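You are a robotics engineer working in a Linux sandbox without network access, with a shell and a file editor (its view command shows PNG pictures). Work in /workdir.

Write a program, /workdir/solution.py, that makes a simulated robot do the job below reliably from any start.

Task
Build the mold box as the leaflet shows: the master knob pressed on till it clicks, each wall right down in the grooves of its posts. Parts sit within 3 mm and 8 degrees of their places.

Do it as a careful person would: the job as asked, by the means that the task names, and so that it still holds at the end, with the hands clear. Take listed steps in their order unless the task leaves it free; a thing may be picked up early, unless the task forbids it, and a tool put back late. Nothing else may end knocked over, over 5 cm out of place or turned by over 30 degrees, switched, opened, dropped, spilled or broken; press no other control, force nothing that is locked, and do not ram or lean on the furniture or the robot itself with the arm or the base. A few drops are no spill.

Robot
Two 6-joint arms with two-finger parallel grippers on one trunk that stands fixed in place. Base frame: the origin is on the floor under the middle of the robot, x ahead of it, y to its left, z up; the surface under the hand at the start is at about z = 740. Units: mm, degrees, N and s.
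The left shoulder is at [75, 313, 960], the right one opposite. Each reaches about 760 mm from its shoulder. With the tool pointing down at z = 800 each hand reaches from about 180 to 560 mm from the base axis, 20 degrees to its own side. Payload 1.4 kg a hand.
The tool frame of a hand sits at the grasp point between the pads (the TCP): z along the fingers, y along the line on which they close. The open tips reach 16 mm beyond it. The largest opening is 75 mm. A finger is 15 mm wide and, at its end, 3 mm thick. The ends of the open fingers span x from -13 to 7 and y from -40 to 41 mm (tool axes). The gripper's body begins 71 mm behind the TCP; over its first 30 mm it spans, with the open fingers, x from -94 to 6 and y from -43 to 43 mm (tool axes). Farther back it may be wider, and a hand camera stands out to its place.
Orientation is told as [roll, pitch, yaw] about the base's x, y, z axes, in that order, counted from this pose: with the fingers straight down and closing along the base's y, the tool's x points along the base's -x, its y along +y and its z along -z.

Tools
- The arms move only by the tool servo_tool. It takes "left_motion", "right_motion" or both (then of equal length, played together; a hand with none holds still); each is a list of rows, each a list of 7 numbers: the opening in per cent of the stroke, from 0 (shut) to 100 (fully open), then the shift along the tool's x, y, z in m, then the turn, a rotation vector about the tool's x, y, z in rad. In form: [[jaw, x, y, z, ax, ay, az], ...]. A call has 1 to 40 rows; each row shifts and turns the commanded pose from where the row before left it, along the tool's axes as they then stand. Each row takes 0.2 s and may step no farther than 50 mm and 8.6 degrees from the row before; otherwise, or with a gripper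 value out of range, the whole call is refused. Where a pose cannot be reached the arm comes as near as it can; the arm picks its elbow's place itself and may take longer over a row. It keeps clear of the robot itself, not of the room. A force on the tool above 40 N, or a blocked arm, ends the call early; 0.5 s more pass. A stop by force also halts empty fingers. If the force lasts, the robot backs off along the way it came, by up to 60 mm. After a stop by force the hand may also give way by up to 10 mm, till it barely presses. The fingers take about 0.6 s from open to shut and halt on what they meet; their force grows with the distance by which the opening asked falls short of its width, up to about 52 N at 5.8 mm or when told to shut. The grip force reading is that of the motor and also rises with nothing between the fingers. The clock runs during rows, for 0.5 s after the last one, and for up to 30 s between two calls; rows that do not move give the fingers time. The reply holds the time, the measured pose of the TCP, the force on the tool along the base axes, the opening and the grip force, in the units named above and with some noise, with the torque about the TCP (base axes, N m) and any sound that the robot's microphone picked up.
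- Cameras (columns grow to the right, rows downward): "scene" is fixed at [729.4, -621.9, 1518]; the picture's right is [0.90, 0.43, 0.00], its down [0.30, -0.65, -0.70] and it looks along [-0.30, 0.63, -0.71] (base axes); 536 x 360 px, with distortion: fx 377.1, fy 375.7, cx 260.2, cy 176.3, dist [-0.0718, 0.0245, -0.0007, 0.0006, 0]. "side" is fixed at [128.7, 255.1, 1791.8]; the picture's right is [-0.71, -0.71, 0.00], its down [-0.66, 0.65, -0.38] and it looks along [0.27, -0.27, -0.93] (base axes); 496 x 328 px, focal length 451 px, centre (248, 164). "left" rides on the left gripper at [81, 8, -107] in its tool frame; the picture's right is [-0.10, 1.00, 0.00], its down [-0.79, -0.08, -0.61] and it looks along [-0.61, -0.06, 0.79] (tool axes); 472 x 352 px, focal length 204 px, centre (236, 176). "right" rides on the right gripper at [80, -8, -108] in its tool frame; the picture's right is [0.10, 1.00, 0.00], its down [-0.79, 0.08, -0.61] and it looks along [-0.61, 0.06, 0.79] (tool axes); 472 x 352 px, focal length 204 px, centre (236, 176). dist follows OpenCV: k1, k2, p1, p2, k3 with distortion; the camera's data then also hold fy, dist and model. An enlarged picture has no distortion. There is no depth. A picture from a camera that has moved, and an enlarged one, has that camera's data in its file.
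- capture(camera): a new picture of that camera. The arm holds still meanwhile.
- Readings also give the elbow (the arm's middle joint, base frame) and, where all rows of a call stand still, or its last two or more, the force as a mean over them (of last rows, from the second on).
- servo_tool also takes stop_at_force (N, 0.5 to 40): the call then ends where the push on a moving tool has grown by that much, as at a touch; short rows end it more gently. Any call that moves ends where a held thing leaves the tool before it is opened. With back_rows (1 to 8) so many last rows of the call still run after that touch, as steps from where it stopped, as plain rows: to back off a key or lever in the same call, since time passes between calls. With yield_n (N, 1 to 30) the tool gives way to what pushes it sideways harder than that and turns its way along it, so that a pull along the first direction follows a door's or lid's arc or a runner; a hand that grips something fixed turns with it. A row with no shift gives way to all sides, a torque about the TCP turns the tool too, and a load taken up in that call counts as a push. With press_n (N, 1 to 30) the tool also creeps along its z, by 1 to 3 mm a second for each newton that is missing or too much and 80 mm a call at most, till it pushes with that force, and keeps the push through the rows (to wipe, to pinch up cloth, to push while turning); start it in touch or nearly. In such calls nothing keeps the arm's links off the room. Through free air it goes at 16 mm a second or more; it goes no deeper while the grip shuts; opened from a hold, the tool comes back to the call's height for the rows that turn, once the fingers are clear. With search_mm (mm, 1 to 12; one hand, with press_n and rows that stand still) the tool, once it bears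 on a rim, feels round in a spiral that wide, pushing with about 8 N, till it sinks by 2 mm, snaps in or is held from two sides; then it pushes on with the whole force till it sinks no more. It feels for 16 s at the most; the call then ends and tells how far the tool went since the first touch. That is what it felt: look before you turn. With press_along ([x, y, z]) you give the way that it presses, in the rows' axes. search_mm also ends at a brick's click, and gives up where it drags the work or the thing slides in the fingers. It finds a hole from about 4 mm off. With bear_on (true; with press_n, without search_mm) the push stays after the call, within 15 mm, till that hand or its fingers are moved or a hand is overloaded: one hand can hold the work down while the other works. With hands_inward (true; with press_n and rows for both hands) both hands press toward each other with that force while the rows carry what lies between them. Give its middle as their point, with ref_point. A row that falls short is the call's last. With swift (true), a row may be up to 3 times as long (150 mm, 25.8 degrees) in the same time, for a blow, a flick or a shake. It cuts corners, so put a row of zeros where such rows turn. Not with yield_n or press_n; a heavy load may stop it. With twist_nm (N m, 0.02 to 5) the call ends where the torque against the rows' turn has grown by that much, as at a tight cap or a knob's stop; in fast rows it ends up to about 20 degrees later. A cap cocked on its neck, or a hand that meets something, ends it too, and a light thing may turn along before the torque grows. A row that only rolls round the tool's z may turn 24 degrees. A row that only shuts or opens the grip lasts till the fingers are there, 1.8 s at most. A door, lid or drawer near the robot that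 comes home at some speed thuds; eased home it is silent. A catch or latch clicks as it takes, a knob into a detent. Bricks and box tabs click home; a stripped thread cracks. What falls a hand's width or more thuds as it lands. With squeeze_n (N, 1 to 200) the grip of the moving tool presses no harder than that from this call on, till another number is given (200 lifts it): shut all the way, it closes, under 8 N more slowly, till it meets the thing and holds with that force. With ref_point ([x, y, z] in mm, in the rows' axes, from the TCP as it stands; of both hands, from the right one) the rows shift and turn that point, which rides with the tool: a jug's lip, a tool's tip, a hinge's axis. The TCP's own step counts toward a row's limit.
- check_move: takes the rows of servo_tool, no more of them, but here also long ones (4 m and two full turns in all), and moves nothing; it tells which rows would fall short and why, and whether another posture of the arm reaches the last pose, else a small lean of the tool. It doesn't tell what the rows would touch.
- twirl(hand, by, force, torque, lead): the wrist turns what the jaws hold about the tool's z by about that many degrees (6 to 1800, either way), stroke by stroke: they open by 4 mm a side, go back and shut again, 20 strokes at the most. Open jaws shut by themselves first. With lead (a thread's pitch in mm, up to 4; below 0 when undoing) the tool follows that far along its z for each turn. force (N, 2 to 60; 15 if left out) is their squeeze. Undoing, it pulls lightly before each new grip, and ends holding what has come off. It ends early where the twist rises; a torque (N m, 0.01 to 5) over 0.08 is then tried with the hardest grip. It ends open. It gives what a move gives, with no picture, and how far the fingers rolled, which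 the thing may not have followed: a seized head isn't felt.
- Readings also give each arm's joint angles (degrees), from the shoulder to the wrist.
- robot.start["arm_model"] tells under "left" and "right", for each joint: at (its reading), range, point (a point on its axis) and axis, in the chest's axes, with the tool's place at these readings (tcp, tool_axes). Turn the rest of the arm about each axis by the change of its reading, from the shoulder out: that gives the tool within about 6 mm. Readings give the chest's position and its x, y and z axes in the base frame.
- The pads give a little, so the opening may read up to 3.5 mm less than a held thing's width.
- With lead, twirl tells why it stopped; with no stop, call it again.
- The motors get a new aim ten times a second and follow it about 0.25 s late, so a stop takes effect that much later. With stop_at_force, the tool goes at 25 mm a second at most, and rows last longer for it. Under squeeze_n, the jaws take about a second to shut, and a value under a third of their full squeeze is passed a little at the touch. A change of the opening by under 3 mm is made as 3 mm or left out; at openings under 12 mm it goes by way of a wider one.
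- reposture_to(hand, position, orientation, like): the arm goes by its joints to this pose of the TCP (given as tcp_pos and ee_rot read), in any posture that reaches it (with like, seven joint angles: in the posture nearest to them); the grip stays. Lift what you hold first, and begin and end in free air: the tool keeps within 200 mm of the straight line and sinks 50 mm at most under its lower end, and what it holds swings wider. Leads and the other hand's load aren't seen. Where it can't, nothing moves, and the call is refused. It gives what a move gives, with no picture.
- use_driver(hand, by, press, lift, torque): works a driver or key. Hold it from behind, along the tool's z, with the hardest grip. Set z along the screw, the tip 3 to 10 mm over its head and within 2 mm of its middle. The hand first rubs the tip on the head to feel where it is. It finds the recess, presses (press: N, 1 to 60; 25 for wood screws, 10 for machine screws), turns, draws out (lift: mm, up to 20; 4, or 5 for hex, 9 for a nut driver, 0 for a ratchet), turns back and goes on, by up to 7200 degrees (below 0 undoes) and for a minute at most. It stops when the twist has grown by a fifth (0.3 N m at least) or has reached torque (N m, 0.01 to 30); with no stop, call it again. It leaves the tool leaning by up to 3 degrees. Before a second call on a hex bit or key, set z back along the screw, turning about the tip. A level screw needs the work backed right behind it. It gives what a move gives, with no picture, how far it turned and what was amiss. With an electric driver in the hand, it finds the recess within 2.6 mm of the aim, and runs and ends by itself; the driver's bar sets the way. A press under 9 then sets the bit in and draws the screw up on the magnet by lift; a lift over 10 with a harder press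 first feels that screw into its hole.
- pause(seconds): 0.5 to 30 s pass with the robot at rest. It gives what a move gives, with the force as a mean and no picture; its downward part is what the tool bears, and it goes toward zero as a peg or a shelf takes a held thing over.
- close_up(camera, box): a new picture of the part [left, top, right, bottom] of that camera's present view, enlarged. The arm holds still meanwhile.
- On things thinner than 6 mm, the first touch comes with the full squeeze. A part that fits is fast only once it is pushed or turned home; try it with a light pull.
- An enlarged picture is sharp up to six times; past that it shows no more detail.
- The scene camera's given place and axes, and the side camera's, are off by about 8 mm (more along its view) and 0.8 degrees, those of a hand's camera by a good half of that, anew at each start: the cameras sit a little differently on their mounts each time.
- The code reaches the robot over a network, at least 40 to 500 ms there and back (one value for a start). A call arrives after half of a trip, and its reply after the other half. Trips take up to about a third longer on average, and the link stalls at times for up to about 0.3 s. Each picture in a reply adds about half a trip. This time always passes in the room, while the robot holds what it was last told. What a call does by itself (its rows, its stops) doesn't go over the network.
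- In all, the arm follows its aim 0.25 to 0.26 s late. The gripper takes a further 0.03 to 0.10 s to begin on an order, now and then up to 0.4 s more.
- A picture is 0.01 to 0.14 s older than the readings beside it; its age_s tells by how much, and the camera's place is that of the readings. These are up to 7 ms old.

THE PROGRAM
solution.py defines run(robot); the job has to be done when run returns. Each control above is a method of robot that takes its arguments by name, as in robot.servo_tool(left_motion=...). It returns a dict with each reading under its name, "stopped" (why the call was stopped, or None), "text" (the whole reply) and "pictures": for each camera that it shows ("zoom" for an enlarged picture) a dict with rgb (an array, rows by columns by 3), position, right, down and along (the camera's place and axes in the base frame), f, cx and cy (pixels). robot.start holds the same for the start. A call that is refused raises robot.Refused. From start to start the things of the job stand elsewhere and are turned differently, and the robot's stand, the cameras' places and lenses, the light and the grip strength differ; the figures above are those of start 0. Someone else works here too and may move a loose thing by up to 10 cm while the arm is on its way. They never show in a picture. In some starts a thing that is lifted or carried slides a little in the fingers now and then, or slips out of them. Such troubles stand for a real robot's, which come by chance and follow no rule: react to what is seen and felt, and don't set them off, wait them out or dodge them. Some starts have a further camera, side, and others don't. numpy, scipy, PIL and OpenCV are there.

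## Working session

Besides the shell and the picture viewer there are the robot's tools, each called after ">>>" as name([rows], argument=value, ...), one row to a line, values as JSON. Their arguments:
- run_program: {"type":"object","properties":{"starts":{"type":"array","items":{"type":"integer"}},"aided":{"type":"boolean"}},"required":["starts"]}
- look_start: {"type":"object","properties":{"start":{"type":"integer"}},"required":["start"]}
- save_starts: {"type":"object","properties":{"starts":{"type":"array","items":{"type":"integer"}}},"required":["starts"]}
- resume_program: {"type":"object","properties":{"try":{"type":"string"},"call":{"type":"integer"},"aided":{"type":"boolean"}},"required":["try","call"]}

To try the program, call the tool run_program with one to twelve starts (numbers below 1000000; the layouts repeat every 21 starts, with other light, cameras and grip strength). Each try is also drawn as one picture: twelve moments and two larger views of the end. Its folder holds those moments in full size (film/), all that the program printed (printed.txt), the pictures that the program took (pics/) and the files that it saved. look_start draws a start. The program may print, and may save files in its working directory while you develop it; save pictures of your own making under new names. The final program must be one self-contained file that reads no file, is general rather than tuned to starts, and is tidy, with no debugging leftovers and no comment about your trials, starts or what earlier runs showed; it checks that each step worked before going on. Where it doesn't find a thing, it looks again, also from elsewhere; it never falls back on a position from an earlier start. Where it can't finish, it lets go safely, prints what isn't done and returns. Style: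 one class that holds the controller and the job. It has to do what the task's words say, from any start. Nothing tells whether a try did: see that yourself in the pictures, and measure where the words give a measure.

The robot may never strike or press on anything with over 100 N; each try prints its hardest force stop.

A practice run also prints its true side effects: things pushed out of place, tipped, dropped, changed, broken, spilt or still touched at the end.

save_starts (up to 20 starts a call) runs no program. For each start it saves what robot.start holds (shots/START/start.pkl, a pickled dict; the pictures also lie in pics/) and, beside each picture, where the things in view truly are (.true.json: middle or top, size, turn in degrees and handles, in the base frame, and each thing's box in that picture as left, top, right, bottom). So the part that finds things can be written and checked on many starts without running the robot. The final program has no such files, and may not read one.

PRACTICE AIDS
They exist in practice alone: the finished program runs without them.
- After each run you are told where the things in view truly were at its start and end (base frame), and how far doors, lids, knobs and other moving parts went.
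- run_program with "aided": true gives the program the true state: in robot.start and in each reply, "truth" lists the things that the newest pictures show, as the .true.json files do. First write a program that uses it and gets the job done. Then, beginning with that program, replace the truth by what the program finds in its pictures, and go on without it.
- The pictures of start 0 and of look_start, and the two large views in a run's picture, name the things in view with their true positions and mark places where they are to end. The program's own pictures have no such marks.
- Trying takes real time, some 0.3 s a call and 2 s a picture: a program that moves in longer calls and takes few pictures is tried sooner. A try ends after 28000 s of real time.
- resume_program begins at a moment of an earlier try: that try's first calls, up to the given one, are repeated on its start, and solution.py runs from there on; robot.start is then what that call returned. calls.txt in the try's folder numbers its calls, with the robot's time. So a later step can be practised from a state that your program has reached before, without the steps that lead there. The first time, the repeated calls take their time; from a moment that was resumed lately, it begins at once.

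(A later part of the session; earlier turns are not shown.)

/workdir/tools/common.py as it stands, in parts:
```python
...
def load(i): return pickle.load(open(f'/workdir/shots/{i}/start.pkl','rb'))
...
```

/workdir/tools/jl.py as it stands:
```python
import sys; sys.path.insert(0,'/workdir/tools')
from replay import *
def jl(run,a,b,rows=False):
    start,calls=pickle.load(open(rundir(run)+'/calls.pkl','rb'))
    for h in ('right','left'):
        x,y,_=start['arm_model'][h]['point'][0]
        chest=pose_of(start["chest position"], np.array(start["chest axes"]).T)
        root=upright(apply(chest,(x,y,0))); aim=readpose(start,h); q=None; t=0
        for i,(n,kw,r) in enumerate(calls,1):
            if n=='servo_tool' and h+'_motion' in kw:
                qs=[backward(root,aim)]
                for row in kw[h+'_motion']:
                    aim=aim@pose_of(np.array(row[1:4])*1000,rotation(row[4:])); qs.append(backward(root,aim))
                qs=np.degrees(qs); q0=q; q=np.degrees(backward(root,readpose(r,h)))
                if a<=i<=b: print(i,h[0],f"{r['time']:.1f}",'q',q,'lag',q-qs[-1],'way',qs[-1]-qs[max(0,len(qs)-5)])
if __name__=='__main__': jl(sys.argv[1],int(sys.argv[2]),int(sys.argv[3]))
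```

```bash
cd /workdir && python3 tools/jl.py 018_start0 2 169 | awk '{print}' | sed 's/q \[.*\] lag/lag/; s/way.*//' | sed -n '1,14p;85,98p;150,168p'; grep -c remark runs/018_start0/log.txt; python3 - <<'E'
import pickle
s,c=pickle.load(open('/workdir/runs/018_start0/calls.pkl','rb'))
print([round(c[i][2]['time']-c[i-1][2]['time'],2) for i in range(2,14)],[len(c[i][1]['right_motion']) for i in range(2,14)])
print(c[160][2]['text'][-400:])
E
```

```text
2 r 7.9 lag [-0.15 -0.69  0.75 -0.42 -0.21 -0.34] 
3 r 10.3 lag [-0.21 -0.44 -0.14 -0.03 -0.08 -0.17] 
4 r 12.7 lag [-0.21 -0.34  0.05 -0.01 -0.06 -0.31] 
5 r 15.0 lag [-0.26 -0.55  0.11 -0.07 -0.03 -0.32] 
6 r 17.4 lag [-0.15 -0.37  0.12 -0.11 -0.21 -0.35] 
7 r 19.7 lag [-0.19 -0.41  0.    0.12 -0.12 -0.24] 
8 r 22.1 lag [-0.26 -0.38  0.18 -0.08 -0.13 -0.27] 
9 r 24.4 lag [-0.25 -0.36  0.04 -0.07 -0.12 -0.17] 
10 r 26.8 lag [-0.31 -0.33  0.19 -0.02 -0.18 -0.24] 
11 r 29.2 lag [-0.26 -0.5   0.03  0.11 -0.2  -0.34] 
12 r 31.5 lag [-0.13 -0.42 -0.06  0.27 -0.39 -0.39] 
13 r 33.9 lag [-0.14 -0.13 -0.33  0.4  -0.19 -0.31] 
14 r 36.1 lag [-0.25 -0.41  0.04  0.12 -0.23 -0.28] 
15 r 38.5 lag [-0.22 -0.14 -0.1   0.28 -0.17 -0.34] 
86 r 185.5 lag [-0.29 -0.41  0.44 -0.11 -0.12 -0.18] 
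87 r 187.8 lag [-0.23 -0.28  0.53 -0.32 -0.15 -0.23] 
88 r 190.2 lag [-0.26 -0.16  0.34 -0.3   0.05 -0.02] 
89 r 192.5 lag [-0.23 -0.53  0.74 -0.3  -0.05 -0.22] 
90 r 194.8 lag [-0.19 -0.39  0.48 -0.16 -0.12 -0.17] 
91 r 197.1 lag [-0.18 -0.44  0.51 -0.37 -0.03 -0.06] 
92 r 199.4 lag [-0.31 -0.5   0.49 -0.21  0.01 -0.06] 
93 r 201.8 lag [-0.28 -0.62  0.52 -0.18 -0.12 -0.25] 
94 r 204.1 lag [-0.24 -0.72  0.89 -0.36 -0.08 -0.03] 
95 r 206.4 lag [-0.19 -0.48  0.18 -0.09 -0.1  -0.14] 
96 r 208.8 lag [-0.23 -0.51  0.48 -0.19  0.02 -0.21] 
97 r 211.1 lag [-0.27 -0.79  0.75 -0.28  0.01  0.01] 
98 r 213.4 lag [-0.27 -0.64  0.74 -0.37 -0.14  0.1 ] 
99 r 215.8 lag [-0.13 -0.58  0.51 -0.28 -0.28 -0.11] 
151 r 362.9 lag [-0.38  0.39 -0.64  0.54  0.07 -0.05] 
152 r 364.7 lag [-0.3   0.34 -0.79  0.78 -0.11 -0.22] 
153 r 366.4 lag [-0.34  0.32 -0.39  0.16  0.05 -0.16] 
154 r 368.2 lag [-0.33  0.07 -0.94  0.57 -0.06 -0.11] 
155 r 369.9 lag [-0.11  0.    0.02 -0.09 -0.16 -0.25] 
156 r 373.4 lag [-0.3   0.04 -1.16  0.98 -0.23 -0.34] 
157 r 376.9 lag [-0.32 -0.02 -0.58  0.52 -0.1  -0.32] 
158 r 380.5 lag [-0.36 -0.41  0.24 -0.02 -0.07 -0.01] 
159 r 384.1 lag [-0.42 -0.15 -0.43  0.58  0.01  0.01] 
160 r 387.6 lag [-0.22 -0.06 -0.08  0.28 -0.15 -0.35] 
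161 r 391.1 lag [-0.42 -0.26 -0.31  0.65  0.13  0.01] 
162 r 394.7 lag [-0.46 -0.59  0.49  0.1   0.03  0.06] 
163 r 398.2 lag [-0.44 -0.83  0.67  0.07 -0.04 -0.21] 
164 r 401.7 lag [-0.52 -0.53  0.18  0.57 -0.03 -0.18] 
165 r 405.3 lag [-0.42 -1.09  1.02 -0.19 -0.21  0.14] 
166 r 408.9 lag [-0.46 -0.8   0.58  0.25 -0.12 -0.04] 
167 r 412.4 lag [-0.51 -1.16  1.28 -0.22 -0.03  0.19] 
168 r 416.0 lag [-0.56 -1.27  1.39 -0.22 -0.    0.24] 
169 r 419.6 lag [-0.55 -1.41  1.9  -0.59 -0.01  0.23] 
0
[2.4, 2.4, 2.3, 2.4, 2.3, 2.4, 2.3, 2.4, 2.4, 2.3, 2.4, 2.2] [7, 7, 7, 7, 7, 7, 7, 7, 7, 7, 7, 7]
27.9, 19.6]
right_contact_force: [-1.1, -1.2, -0.1]
right_ft_torque: [-0.02, 0.03, -0.02]
right_gripper_width: 75.0
right_grasp_force: 0.1
right_joint angles: [35.0, 54.1, 0.0, 55.9, 42.9, 97.1, 13.7]
right_elbow: [251.1, -166.1, 1114.7]
right joints allow a turn about the tool's z of: [100.0, -130.0]
chest position: [0.2, 0.0, 960.0]
chest axes: [[1.0, 0.0, 0.0], [0.0, 1.0, 0.0], [0.0, 0.0, 1.0]]
```

```bash
cd /workdir && ls && wc -l src/*.py tools/* exp/* && cat src/a_geom.py src/b_arm.py
```

```text
exp
pics
runs
shots
solution.py
src
start0
tmp
tools
   179 src/a_geom.py
    59 src/b_arm.py
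   230 src/c_vision.py
   178 src/d_models.py
   225 src/e_control.py
   149 src/f_see.py
    97 src/g_map.py
    94 src/h_plan.py
   221 src/i_work.py
    16 src/z_run.py
     7 tools/build.py
    21 tools/common.py
    21 tools/dev.py
    34 tools/devtail.py
     7 tools/ed.py
    16 tools/jl.py
    35 tools/kin0.py
     4 tools/lg.sh
    15 tools/mont.py
    32 tools/replay.py
    13 tools/rp.py
    11 tools/showp.py
    43 exp/base.py
    10 exp/e1.py
    19 exp/e2.py
    24 exp/e3.py
    38 exp/e4.py
    15 exp/e5.py
     9 exp/e6.py
    51 exp/m1.py
    15 exp/m10.py
    18 exp/m11.py
    17 exp/m12.py
    32 exp/m2.py
    23 exp/m3.py
    34 exp/m4.py
    54 exp/m5.py
    17 exp/m6.py
    40 exp/m7.py
    15 exp/m8.py
    14 exp/m9.py
    14 exp/x1.py
    13 exp/x2.py
  2179 total
from collections import namedtuple
from dataclasses import dataclass
from itertools import product
from types import SimpleNamespace

import cv2
import numpy as np
from scipy.optimize import linear_sum_assignment
from scipy.spatial import ConvexHull
from scipy.spatial.transform import Rotation

# ---------------------------------------------------------------------------
# Rigid motions. A pose is a 4 x 4 matrix; lengths are in mm.
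# ---------------------------------------------------------------------------

UP = np.array([0.0, 0.0, 1.0])
TOOL_DOWN = np.diag([-1.0, 1.0, -1.0])


def rotation(vector):
    return cv2.Rodrigues(np.asarray(vector, float))[0]


def rotation_vector(matrix):
    return Rotation.from_matrix(matrix).as_rotvec()


def pose_of(position=(0, 0, 0), matrix=None):
    pose = np.eye(4)
    pose[:3, 3] = position
    if matrix is not None:
        pose[:3, :3] = matrix
    return pose


def upright(position, yaw=0.0):
    return pose_of(position, rotation(UP * np.radians(yaw)))


def inverse(pose):
    return pose_of(-pose[:3, :3].T @ pose[:3, 3], pose[:3, :3].T)


def apply(pose, points):
    return np.asarray(points, float) @ pose[:3, :3].T + pose[:3, 3]


def shifted(pose, shift):
    return pose_of(pose[:3, 3] + shift, pose[:3, :3])


def nudged(pose, step):
    """The pose shifted by step[:3] and turned about its own origin by step[3:]."""
    return pose_of(pose[:3, 3] + step[:3], rotation(step[3:]) @ pose[:3, :3])


def difference(pose, origin):
    """The step that nudges origin into pose."""
    turn = rotation_vector(pose[:3, :3] @ origin[:3, :3].T)
    return np.r_[pose[:3, 3] - origin[:3, 3], turn]


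def gap(pose, other):
    """How far two poses are apart, in mm and in degrees."""
    step = difference(pose, other)
    return np.linalg.norm(step[:3]), np.degrees(np.linalg.norm(step[3:]))


def yaw_of(pose):
    return np.degrees(np.arctan2(pose[1, 0], pose[0, 0]))


def lean_of(pose):
    return np.degrees(np.arccos(np.clip(pose[2, 2], -1, 1)))


def wrapped(angle, period=360.0):
    return (angle + period / 2) % period - period / 2


def tool_axes(yaw, tilt):
    """Fingers down, turned by yaw, and with their tips swung forward by tilt."""
    return rotation(UP * np.radians(yaw)) @ rotation([0, -np.radians(tilt), 0]) @ TOOL_DOWN


# ---------------------------------------------------------------------------
# Shapes. An edge is its two ends and the normals of its two faces; a solid is
# a convex body given by its planes.
# ---------------------------------------------------------------------------

Shape = namedtuple("Shape", "edges solids")
PLANES = 14


def solid(points):
    planes = np.unique(np.round(ConvexHull(points).equations, 4), axis=0)
    return np.vstack([planes, np.tile([0, 0, 0, -1e3], (PLANES - len(planes), 1))])[None]


def rectangle(x0, x1, y0, y1):
    return np.array([[x0, y0], [x1, y0], [x1, y1], [x0, y1]], float)


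def square(half):
    return rectangle(-half, half, -half, half)


def circle(radius, count):
    angles = (np.arange(count) + 0.5) * 2 * np.pi / count
    return radius * np.c_[np.cos(angles), np.sin(angles)]


def ring(outline, z):
    return np.c_[outline, np.full(len(outline), float(z))]


def loft_edges(rings):
    """The edges of a body skinned over rings that run anticlockwise, bottom first."""
    rings = np.array(rings)
    ahead = np.roll(rings, -1, axis=1)
    sides = np.cross(ahead[:-1] - rings[:-1], rings[1:] - rings[:-1])
    sides /= np.linalg.norm(sides, axis=2, keepdims=True)
    cap = np.broadcast_to(UP, sides[:1].shape)
    faces = np.concatenate([-cap, sides, cap])
    level = np.stack([rings, ahead, faces[:-1], faces[1:]], axis=2)
    rising = np.stack([rings[:-1], rings[1:], sides, np.roll(sides, 1, axis=1)], axis=2)
    return np.concatenate([level.reshape(-1, 4, 3), rising.reshape(-1, 4, 3)])


def loft(*rings):
    return Shape(loft_edges(rings), solid(np.vstack(rings)))


def box(x0, x1, y0, y1, z0, z1):
    outline = rectangle(x0, x1, y0, y1)
    return loft(ring(outline, z0), ring(outline, z1))


def lathe(*profile):
    """A round body from (radius, z) pairs, bottom first."""
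    edges = loft_edges([ring(circle(radius, 32), z) for radius, z in profile])
    core = [ring(circle(radius - 0.1, 12), z) for radius, z in (profile[0], profile[-1])]
    return Shape(edges, solid(np.vstack(core)))


def joined(shapes):
    shapes = list(shapes)
    return Shape(np.concatenate([np.zeros((0, 4, 3))] + [s.edges for s in shapes]),
                 np.concatenate([np.zeros((0, PLANES, 4))] + [s.solids for s in shapes]))


def placed(shape, pose):
    edges = shape.edges @ pose[:3, :3].T
    edges[:, :2] += pose[:3, 3]
    normals = shape.solids[..., :3] @ pose[:3, :3].T
    offsets = shape.solids[..., 3] - normals @ pose[:3, 3]
    return Shape(edges, np.concatenate([normals, offsets[..., None]], axis=2))


def hidden(points, eye, solids):
    """Which of the points lie in or behind one of the solids, seen from eye."""
    covered = np.zeros(len(points), bool)
    for planes in solids:
        start = planes[:, :3] @ eye + planes[:, 3] + 0.05
        rate = (points - eye) @ planes[:, :3].T + 1e-12
        crossing = -start / rate
        enters = np.where(rate < 0, crossing, 0).max(axis=1)
        leaves = np.where(rate > 0, crossing, 1).min(axis=1)
        covered |= np.maximum(enters, 0) < np.minimum(leaves, 1)
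    return covered


def clearances(points, solids):
    """For each point, a lower bound on its distance from the nearest of the solids."""
    heights = solids[..., :3] @ points.T + solids[..., 3:]
    return heights.max(axis=1).min(axis=0)


NOTHING = joined([])

# ---------------------------------------------------------------------------
# An arm. Its six angles turn about z, y, y, y, x and z of its root, and are
# zero with the upper arm upright and the fingers straight down.
# ---------------------------------------------------------------------------

JOINT_AXES = np.eye(3)[[2, 1, 1, 1, 0, 2]]
JOINT_POINTS = np.array([[0, 0, 0], [20, 0, 0], [20, 0, 264], [265, 0, 324],
                         [265, 0, 250], [265, 0, 250]], float)
TOOL_AT_ZERO = pose_of((221, 0, 83.7), TOOL_DOWN)
WRIST_IN_TOOL = apply(inverse(TOOL_AT_ZERO), JOINT_POINTS[5])
JOINT_LIMITS = np.radians([[-140, -87, -68, -177, -87, -117], [140, 117, 84, -3, 87, 117]])
LINK_WEIGHTS = np.array([12.0, 10.0, 13.0])


def forward(root, angles):
    """The tool's pose, and a point on each joint's axis with its direction."""
    pose, points, axes = root, [], []
    for point, axis, angle in zip(JOINT_POINTS, JOINT_AXES, angles):
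        points.append(apply(pose, point))
        axes.append(pose[:3, :3] @ axis)
        turn = rotation(axis * angle)
        pose = pose @ pose_of(point - turn @ point, turn)
    return pose @ TOOL_AT_ZERO, np.array(points), np.array(axes)


def backward(root, poses):
    """The angles for each of the tool poses; out of reach, the arm is stretched."""
    local = inverse(root) @ poses
    wrist = local[..., :3, :3] @ WRIST_IN_TOOL + local[..., :3, 3]
    swing = np.arctan2(wrist[..., 1], wrist[..., 0])
    cos, sin = np.cos(swing)[..., None], np.sin(swing)[..., None]
    x, y, z = np.moveaxis(local[..., :3, :3] @ TOOL_DOWN, -2, 0)
    x, y = cos * x + sin * y, cos * y - sin * x
    pitch = np.arctan2(x[..., 2], z[..., 2])
    roll = np.arcsin(np.clip(-y[..., 2], -1, 1))
    spin = np.arctan2(y[..., 0], y[..., 1])
    upper, fore, drop = np.diff(JOINT_POINTS[1:5], axis=0)
    out = np.hypot(wrist[..., 0], wrist[..., 1]) - JOINT_POINTS[1, 0] - drop[2] * np.sin(pitch)
    high = wrist[..., 2] - drop[2] * np.cos(pitch)
    a, b = np.linalg.norm(upper), np.linalg.norm(fore)
    bend = np.arccos(np.clip((out ** 2 + high ** 2 - a * a - b * b) / (2 * a * b), -1, 1))
    shoulder = np.arctan2(out, high) - np.arctan2(b * np.sin(bend), a + b * np.cos(bend))
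    elbow = bend - np.arctan2(fore[0], fore[2])
    return np.stack([swing, shoulder, elbow, pitch - shoulder - elbow, roll, spin], axis=-1)


def leeway(angles):
    """How far, in degrees, the joints are from the nearest of their limits."""
    return np.degrees(np.minimum(angles - JOINT_LIMITS[0], JOINT_LIMITS[1] - angles).min(axis=-1))


def gravity_torques(root, angles):
    """Roughly what the links' weight puts on each joint, in N m."""
    tool, points, axes = forward(root, angles)
    middles = (points[1:4] + np.array([points[2], points[3], tool[:3, 3]])) / 2
    torques = np.cross(middles[None] - points[:, None], -UP) * LINK_WEIGHTS[:, None] / 1000
    carried = np.arange(3) >= np.minimum(np.arange(6) - 1, 2)[:, None]
    return np.einsum("jl,jlk,jk->j", carried, torques, axes)
```

```bash
cd /workdir && cat src/c_vision.py src/d_models.py
```

```text
# ---------------------------------------------------------------------------
# Pictures: colours, projecting, and fitting a shape's edges to them.
# ---------------------------------------------------------------------------

View = namedtuple("View", "tones pose f centre")
Fit = namedtuple("Fit", "pose information support count")


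def camera_pose(picture):
    axes = np.c_[picture["right"], picture["down"], picture["along"]]
    return pose_of(picture["position"], Rotation.from_matrix(axes).as_matrix())


def view_of(picture, pose, grey):
    """A picture with its camera's pose, smoothed and scaled so that grey reads 100."""
    tones = cv2.GaussianBlur(picture["rgb"].astype(np.float32), (0, 0), 0.7)
    centre = np.array([picture["cx"], picture["cy"]]) - 0.5
    return View(tones * np.float32(100 / grey), pose, picture["f"], centre)


def tint_of(view, colour):
    """From 0 to 1, how well each pixel has the colour."""
    red, green, blue = np.moveaxis(view.tones / (view.tones.sum(2, keepdims=True) + 30), 2, 0)
    if colour == "blue":
        level = (blue - red - 0.08) / 0.16
    elif colour == "red":
        level = (red - green - 0.17) / 0.12
    elif colour == "wood":
        level = np.minimum((green - blue - 0.03) / 0.06, (0.27 - red + green) / 0.06)
    elif colour == "green":
        level = (green - red - 0.01) / 0.04
    elif colour == "white":
        level = (view.tones.min(axis=2) - 125) / 50
    else:
        level = (110 - view.tones.mean(axis=2)) / 90
    return np.clip(level, 0, 1)


def project(view, points):
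    local = apply(inverse(view.pose), points)
    return view.f * local[..., :2] / np.maximum(local[..., 2:], 1e-3) + view.centre


def in_frame(view, pixels, border=0.0):
    size = np.array(view.tones.shape[1::-1]) - 1
    return ((pixels >= border) & (pixels <= size - border)).all(axis=-1)


def sample(image, pixels):
    flat = pixels.reshape(len(pixels), -1, 2).astype(np.float32)
    values = [cv2.remap(image, flat[first:first + 30000], None, cv2.INTER_LINEAR,
                        borderMode=cv2.BORDER_REPLICATE) for first in range(0, len(flat), 30000)]
    return np.concatenate(values).reshape(pixels.shape[:-1] + image.shape[2:])


def edge_points(view, shape, screens, spacing=5.0):
    """Points on the visible creases and outlines of a shape.

    Returns the points, their pixels, the edges' normals in the picture (on an
    outline they point away from the shape) and which points are on an outline.
    """
    eye = view.pose[:3, 3]
    first, last, one, two = shape.edges.transpose(1, 0, 2)
    front_one, front_two = (np.sum(face * (eye - first), axis=1) > 0 for face in (one, two))
    outline = front_one != front_two
    crease = front_one & front_two & (np.sum(one * two, axis=1) < 0.5)
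    ahead = np.minimum((first - eye) @ view.pose[:3, 2], (last - eye) @ view.pose[:3, 2]) > 15
    run = project(view, last) - project(view, first)
    length = np.linalg.norm(run, axis=1)
    counts = np.clip(np.round(length / spacing), 1, 120).astype(int)
    counts *= (outline | crease) & ahead & (length > 0.7)
    edge = np.repeat(np.arange(len(counts)), counts)
    share = (np.arange(len(edge)) - (np.cumsum(counts) - counts)[edge] + 0.5) / counts[edge]
    points = first[edge] + share[:, None] * (last - first)[edge]
    pixels = project(view, points)
    keep = in_frame(view, pixels, 4)
    keep[keep] = ~hidden(points[keep], eye, np.concatenate([shape.solids, screens.solids]))
    edge, points, pixels = edge[keep], points[keep], pixels[keep]
    normals = run[edge][:, ::-1] * [1, -1] / length[edge, None]
    outward = project(view, points + 0.1 * (one + two)[edge]) - pixels
    normals *= np.where(np.sum(outward * normals, axis=1) < 0, -1, 1)[:, None]
    return points, pixels, normals, outline[edge]


def edge_offsets(image, pixels, normals, span):
    """For each pixel, how far along its normal the likeliest edge lies, and how clear it is.

    In an image of tones any step in colour is an edge; in a tint, only a fall.
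    """
    steps = np.arange(-np.ceil(span) - 2, np.ceil(span) + 2.1, 0.5)
    tangents = normals[:, ::-1] * [1, -1]
    line = pixels[:, None] + steps[:, None] * normals[:, None]
    profile = sum(sample(image, line + side * tangents[:, None]) for side in range(-2, 3)) / 5
    if image.ndim == 3:
        slope = np.linalg.norm(profile[:, 2:] - profile[:, :-2], axis=2)
        contrast = slope[:, 1:-1] / (profile[:, 2:-2].mean(axis=2) + 30)
    else:
        slope = np.maximum(profile[:, :-2] - profile[:, 2:], 0)
        contrast = slope[:, 1:-1] / 2
    before, here, after = slope[:, :-2], slope[:, 1:-1], slope[:, 2:]
    peak = (here >= before) & (here > after) & (contrast > 0.03)
    places = steps[2:-2]
    merit = peak * np.sqrt(np.minimum(contrast, 0.4)) * np.exp(-(places / span) ** 2)
    rows, best = np.arange(len(pixels)), merit.argmax(axis=1)
    a, b, c = before[rows, best], here[rows, best], after[rows, best]
    offsets = places[best] + 0.25 * (a - c) / np.minimum(a - 2 * b + c, -1e-6)
    clear = np.where(merit[rows, best] > 0, np.minimum(contrast[rows, best] / 0.1, 1), 0)
    return np.where(clear > 0, offsets, span), clear


def edge_rates(view, points, normals, origin):
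    """How fast each edge point moves along its normal, in pixels, as its shape is nudged."""
    local = apply(inverse(view.pose), points)
    depth = local[:, 2:]
    along = -np.sum(normals * local[:, :2], axis=1, keepdims=True) / depth
    rates = (np.c_[normals, along] * view.f / depth) @ view.pose[:3, :3].T
    return np.c_[rates, np.cross(points - origin, rates)]


def fit_shape(views, shape, pose, belief, screens=NOTHING, spans=(5, 3, 2, 1.5), colour=None):
    """The pose at which the shape's edges lie on those in the views.

    belief is the expected pose with its information matrix, screens are things
    that may stand in front of the shape, and spans are how many pixels each
    round searches. With a colour, only the outline of that tint is fitted.
    """
    images = [tint_of(view, colour) if colour else view.tones for view in views]
    fit = Fit(pose, np.zeros((6, 6)), 0.0, 0)
    for span in spans:
        found = []
        for view, image in zip(views, images):
            points, pixels, normals, outline = edge_points(view, placed(shape, pose), screens)
            used = outline | (colour is None)
            if used.any():
                found.append((edge_rates(view, points[used], normals[used], pose[:3, 3]),
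                              *edge_offsets(image, pixels[used], normals[used], span)))
        if not found:
            return Fit(pose, np.zeros((6, 6)), 0.0, 0)
        rates, offsets, clear = map(np.concatenate, zip(*found))
        pull, step = belief[1] @ difference(belief[0], pose), np.zeros(6)
        for scale in span * np.array([1.0, 0.7, 0.5, 0.35, 0.3, 0.3]):
            misses = offsets - rates @ step
            weights = clear / (1 + (misses / scale) ** 2) ** 2 / max(1.0, span / 2) ** 2
            information = (rates.T * weights) @ rates
            step = np.linalg.solve(information + belief[1], rates.T @ (weights * offsets) + pull)
        pose = nudged(pose, step)
        agree = (np.abs(offsets - rates @ step) < max(1.0, span / 2)) & (clear > 0)
        fit = Fit(pose, information, agree.mean(), len(agree))
    return fit


def believed(pose, mm, degrees):
    """A belief that something lies at pose, give or take so much along and about each axis."""
    sigma = np.r_[np.broadcast_to(mm, 3), np.radians(np.broadcast_to(degrees, 3))]
    return pose, np.diag(sigma ** -2.0)


def slide_to_match(view, shape, pose, colour, reach, screens=NOTHING):
    """The shift across the view, of up to reach pixels, that lays a shape's outline on a tint's."""
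    points, pixels, normals, outline = edge_points(view, placed(shape, pose), screens)
    if outline.sum() < 5:
        return np.zeros(3)
    stride = max(1.0, reach / 15)
    every = max(1, outline.sum() // 80)
    pixels, normals = pixels[outline][::every], normals[outline][::every]
    soft = cv2.GaussianBlur(tint_of(view, colour), (0, 0), stride)
    steps = np.arange(-reach, reach + 0.1, stride)
    shifts = np.stack(np.meshgrid(steps, steps), axis=-1).reshape(-1, 2)
    grid, across = pixels[:, None] + shifts, 1.5 * stride * normals[:, None]
    score = (sample(soft, grid - across) - sample(soft, grid + across)).mean(axis=0)
    best = np.argmax(score * (1 - 0.15 * np.sum(shifts ** 2, axis=1) / reach ** 2))
    depth = (points.mean(axis=0) - view.pose[:3, 3]) @ view.pose[:3, 2]
    return view.pose[:3, :2] @ shifts[best] * depth / view.f


def merit_of(fit):
    return (fit.support - 0.5) * fit.count


def best_fit(view, kind, guesses, mm, degrees, screens, reach):
    """The best fit of a thing from any of the guesses, each up to reach pixels off."""
    rough = []
    for guess, shape in product(guesses, kind.outlines):
        belief = believed(guess, mm, degrees)
        pose = shifted(guess, slide_to_match(view, shape, guess, kind.colour, reach, screens))
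        rough.append((fit_shape([view], shape, pose, belief, screens, (12, 8, 5, 3), kind.colour),
                      belief))
    least = max(fit.support for fit, _ in rough) - 0.2
    return max((fit_shape([view], kind.shape, fit.pose, belief, screens, (4, 3, 2, 1.5))
                for fit, belief in rough if fit.support >= least), key=merit_of)


def sweep(view, tint, kind, places, rests, screens):
    """The likeliest pose of a thing, on one of the places and in one of the rests, with its score."""
    soft = cv2.blur(tint, (7, 7))
    best = (0.0, None)
    for rest in rests:
        core, rim = (apply(rest, points) for points in kind.probes)
        pixels = project(view, places + core.mean(axis=0))
        likely = places[in_frame(view, pixels) & (sample(soft, pixels) > 0.2)]
        likely = likely[~hidden(likely + core.mean(axis=0), view.pose[:3, 3], screens.solids)]
        if len(likely):
            inner, outer = project(view, likely[:, None] + core), project(view, likely[:, None] + rim)
            score = ((sample(tint, inner) * in_frame(view, inner)).mean(axis=1)
                     - sample(tint, outer).mean(axis=1))
            if score.max() > best[0]:
                best = (score.max(), shifted(rest, likely[score.argmax()]))
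    return best


def blank(view, tint, points):
    """Clears the tint where the body that the points span is seen."""
    if (apply(inverse(view.pose), points)[:, 2] > 10).all():
        cv2.fillConvexPoly(tint, cv2.convexHull(np.int32(np.round(project(view, points)))), 0)


def shown_share(view, kind, pose, screens):
    """How much of a thing's colour shows where it should; None if it is out of sight."""
    points = apply(pose, kind.probes[0])
    pixels = project(view, points)
    open_to_view = in_frame(view, pixels) & ~hidden(points, view.pose[:3, 3], screens.solids)
    if open_to_view.mean() < 0.5:
        return None
    return sample(tint_of(view, kind.colour), pixels[open_to_view]).mean()


def table_grid(step, far):
    x, y = np.meshgrid(np.arange(240, far, step), np.arange(-620, 620, step))
    return np.c_[x.ravel(), y.ravel(), np.full(x.size, TABLE)]

# ---------------------------------------------------------------------------
# The things of the job and the hand. A thing's origin is the middle of its
# foot; the plate's is the middle of its top.
# ---------------------------------------------------------------------------

TABLE = 740.0
PLATE_HEIGHT = 11.8
PEG_X, PEG_Y, PEG_HEIGHT, PIN_HEIGHT = 40.0, 52.0, 16.5, 10.5
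POST_HEIGHT = 50.0
SLOT_FLOOR, HOLDER_HEIGHT = 4.0, 16.0


@dataclass(eq=False)
class Kind:
    name: str
    shape: Shape
    colour: str
    low: np.ndarray
    high: np.ndarray
    outlines: list
    probes: tuple


def kind_of(name, shape, colour, size, bottom=0.0, lit_part=None, probes=None):
    """A kind of thing.

    In the shade its colour may show on the lit part alone. The probes are
    points that have its colour, and points around it that do not.
    """
    half = np.array(size) / 2
    middle = UP * (bottom + half[2])
    if probes is None:
        grid = np.array(list(product((-1, -0.5, 0, 0.5, 1), repeat=3)))
        core = middle + 0.6 * half * np.array(list(product((-1, 0, 1), repeat=3)))
        probes = (core[clearances(core, shape.solids) < 0],
                  middle + grid[(np.abs(grid) == 1).sum(axis=1) >= 2] * (1.05 * half + 8))
    return Kind(name, shape, colour, middle - half, middle + half,
                [shape, lit_part] if lit_part else [shape], probes)


def plate_shape():
    peg = loft(ring(square(3.5), 0), ring(square(3.5), PEG_HEIGHT - 1.8),
               ring(square(2.3), PEG_HEIGHT))
    pin = lathe((3.7, 0), (3.7, PIN_HEIGHT - 1.5), (2.6, PIN_HEIGHT))
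    tabs = [box(-12, 12, y, y + 22, 1.2 - PLATE_HEIGHT, 5 - PLATE_HEIGHT) for y in (74, -96)]
    pegs = [placed(peg, pose_of((x, y, 0))) for x in (PEG_X, -PEG_X) for y in (PEG_Y, -PEG_Y)]
    return joined([box(-62, 62, -74, 74, 1.2 - PLATE_HEIGHT, 0), pin] + tabs + pegs)


def post_shape(half=11.0, groove=2.5, back=6.5):
    """A post has grooves in its +x and +y faces."""
    outline = np.array([[-half, -half], [half, -half], [half, -groove], [back, -groove],
                        [back, groove], [half, groove], [half, half], [groove, half],
                        [groove, back], [-groove, back], [-groove, half], [-half, half]])
    pieces = [(-half, back, -half, back), (-half, half, -half, -groove),
              (-half, -groove, -half, half), (groove, half, groove, half)]
    return Shape(loft_edges([ring(outline, 0), ring(outline, POST_HEIGHT)]),
                 joined(box(*piece, 0, POST_HEIGHT) for piece in pieces).solids)


def knob_shape():
    """The knob's head has eight flats, the first of them towards +x."""
    corners = np.radians(np.add.outer(np.arange(0, 360, 45), [-16.25, 16.25]).ravel())
    outline = 20.95 * np.c_[np.cos(corners), np.sin(corners)]
    head = Shape(loft_edges([ring(outline, 12), ring(outline, 26)]),
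                 lathe((20.3, 12), (20.3, 26)).solids)
    dome = [ring(circle(radius, 32), z) for radius, z in ((19, 26), (15, 27.8), (9, 29.2), (2, 30))]
    return joined([lathe((12, 0), (12, 12)), head,
                   Shape(loft_edges(dome)[32:], solid(ring(circle(17, 12), 26).tolist() + [[0, 0, 30]]))])


def leaflet_kind(half=210.0, depth=96.5, ridge=38.0, top=265.0):
    """The leaflet faces -x and leans back; it is known by its foot."""
    shape = loft(ring(rectangle(-depth, depth, -half, half), 0),
                 ring(rectangle(ridge, ridge + 1, -half, half), top))
    along = np.linspace(12 - half, half - 12, 9)
    face = [(z * (depth + ridge) / top - depth, y, z) for y in along for z in (12, 30)]
    table = [(-depth - 15, y, 0) for y in along]
    table += [(x - depth, y, 0) for x in (5, 15, 25, 35) for y in (half + 30, -half - 30)]
    return kind_of("leaflet", shape, "white", (2 * depth, 2 * half, top),
                   probes=(np.array(face), np.array(table)))


PLATE = kind_of("plate", plate_shape(), "white", (124, 148, PLATE_HEIGHT), -PLATE_HEIGHT,
                lit_part=box(-62, 62, -74, 74, -0.2, 0))
LEAFLET = leaflet_kind()
HOLDER = kind_of("holder", box(-56, 56, -82, 82, 0, HOLDER_HEIGHT), "wood",
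                 (112, 164, HOLDER_HEIGHT))
KNOB = kind_of("knob", knob_shape(), "red", (41, 41, 30))
POST = kind_of("post", post_shape(), "blue", (22, 22, POST_HEIGHT))
LONG_WALL = kind_of("long wall", box(-45, 45, -2, 2, 0, 50), "green", (90, 4, 50))
SHORT_WALL = kind_of("short wall", box(-33, 33, -2, 2, 0, 50), "green", (66, 4, 50))
SLOTS = ((-66, LONG_WALL), (-22, SHORT_WALL), (22, LONG_WALL), (66, SHORT_WALL))

# The places on the plate, in the order of building: the poses that will do, and how high
# over the plate a part's foot first meets what it goes onto or into.
Site = namedtuple("Site", "kind poses entry")


def site(kind, x, y, yaws, entry):
    return Site(kind, np.array([upright((x, y, 0), yaw) for yaw in yaws]), entry)


STEPS = (
    [site(KNOB, 0, 0, range(0, 360, 30), PIN_HEIGHT)],
    [site(POST, PEG_X, -PEG_Y, [90], PEG_HEIGHT), site(POST, PEG_X, PEG_Y, [180], PEG_HEIGHT)],
    [site(POST, -PEG_X, -PEG_Y, [0], PEG_HEIGHT), site(POST, -PEG_X, PEG_Y, [270], PEG_HEIGHT)],
    [site(LONG_WALL, PEG_X, 0, [90, 270], POST_HEIGHT)],
    [site(LONG_WALL, -PEG_X, 0, [90, 270], POST_HEIGHT)],
    [site(SHORT_WALL, 0, y, [0, 180], POST_HEIGHT) for y in (PEG_Y, -PEG_Y)],
)

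# A grasp is the tool's pose on a part, the part's width there, and what speaks against it.
Grasps = namedtuple("Grasps", "poses widths drawbacks")


def grasps_of(width, yaws, spots, tilts=range(-20, 66, 5)):
    """Each spot is the TCP's distance back from the part's middle, its height and a drawback."""
    rows = [(upright((0, 0, 0), yaw) @ pose_of((-back, 0, z), tool_axes(0, tilt)), width, drawback)
            for yaw, (back, z, drawback), tilt in product(yaws, spots, tilts)]
    return Grasps(*map(np.array, zip(*rows)))


WALL_SPOTS = ((0, 38, 0.0), (10, 38, 0.3), (-10, 38, 0.5), (20, 40, 1.0), (0, 46, 2.0), (12, 47, 2.5))
GRASPS = {
    KNOB: grasps_of(40.5, range(0, 360, 15), ((2, 21, 0.0), (8, 25, 1.0)), range(10, 56, 5)),
    POST: grasps_of(22.0, range(0, 360, 90), ((0, 38, 0.0), (7, 44, 1.0), (10, 50, 3.0))),
    LONG_WALL: grasps_of(4.0, (0, 180), WALL_SPOTS),
    SHORT_WALL: grasps_of(4.0, (0, 180), WALL_SPOTS),
}

FULL_OPENING = 75.0
FINGER_RINGS = ((-68, -94, 4.0, 27.0), (-45, -60.8, 3.07, 19.6), (-6.7, -24.2, 0.08, 4.75),
                (16, -6.6, 0.0, 1.87))


def finger_rings(opening, side):
    """A finger's cross-sections from its root to its tip, in the tool's frame."""
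    return [ring(rectangle(back, 7, *sorted(side * (opening / 2 + np.array([inner, outer])))), z)
            for z, back, inner, outer in FINGER_RINGS]


def hand_shape(opening):
    """The gripper; only the fingers' ends are known well enough to have edges."""
    fingers = [finger_rings(opening, side) for side in (1, -1)]
    edges = np.concatenate([loft_edges(rings[1:]) for rings in fingers])
    pieces = [loft(*rings[at:at + 2]) for rings in fingers for at in range(3)]
    return Shape(edges[edges[:, :2, 2].max(axis=1) > -40],
                 joined(pieces + [box(-94, 9, -50, 50, -170, -62)]).solids)


HAND = kind_of("hand", joined([box(-94, 9, -62, 62, -240, -62), box(-60, 9, -45, 45, -62, 16),
                               box(9, 102, -28, 28, -135, -92)]), "dark", (204, 124, 256), -240,
               probes=())
LINK = kind_of("link", box(-55, 55, -55, 55, -40, 300), "dark", (110, 110, 340), -40, probes=())


def lattice(low, high, step):
    """Points on the faces of a box."""
    axes = [np.linspace(a, b, int(np.ceil((b - a) / step)) + 1) for a, b in zip(low, high)]
    points = np.array(list(product(*axes)))
    return points[((points == low) | (points == high)).any(axis=1)]


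def hand_points(opening):
    """Points over the fingers, and over the rest of the hand with its camera."""
    fingers = []
    for side in (1, -1):
        rings = np.array(finger_rings(opening, side))
        for first, last, count in zip(rings[:-1], rings[1:], (2, 5, 5)):
            for section in np.linspace(first, last, count + 1)[1:]:
                across = int(np.ptp(section[:, 0]) / 10) + 2
                fingers += [np.linspace(section[0], section[1], across),
                            np.linspace(section[3], section[2], across)]
    body = [lattice((-94, -62, -105), (9, 62, -68), 22), lattice((-85, -42, -210), (0, 42, -125), 45),
            lattice((62, -28, -135), (102, 28, -92), 22), lattice((15, -8, -125), (60, 8, -100), 25)]
    return np.vstack(fingers), np.vstack(body)
```

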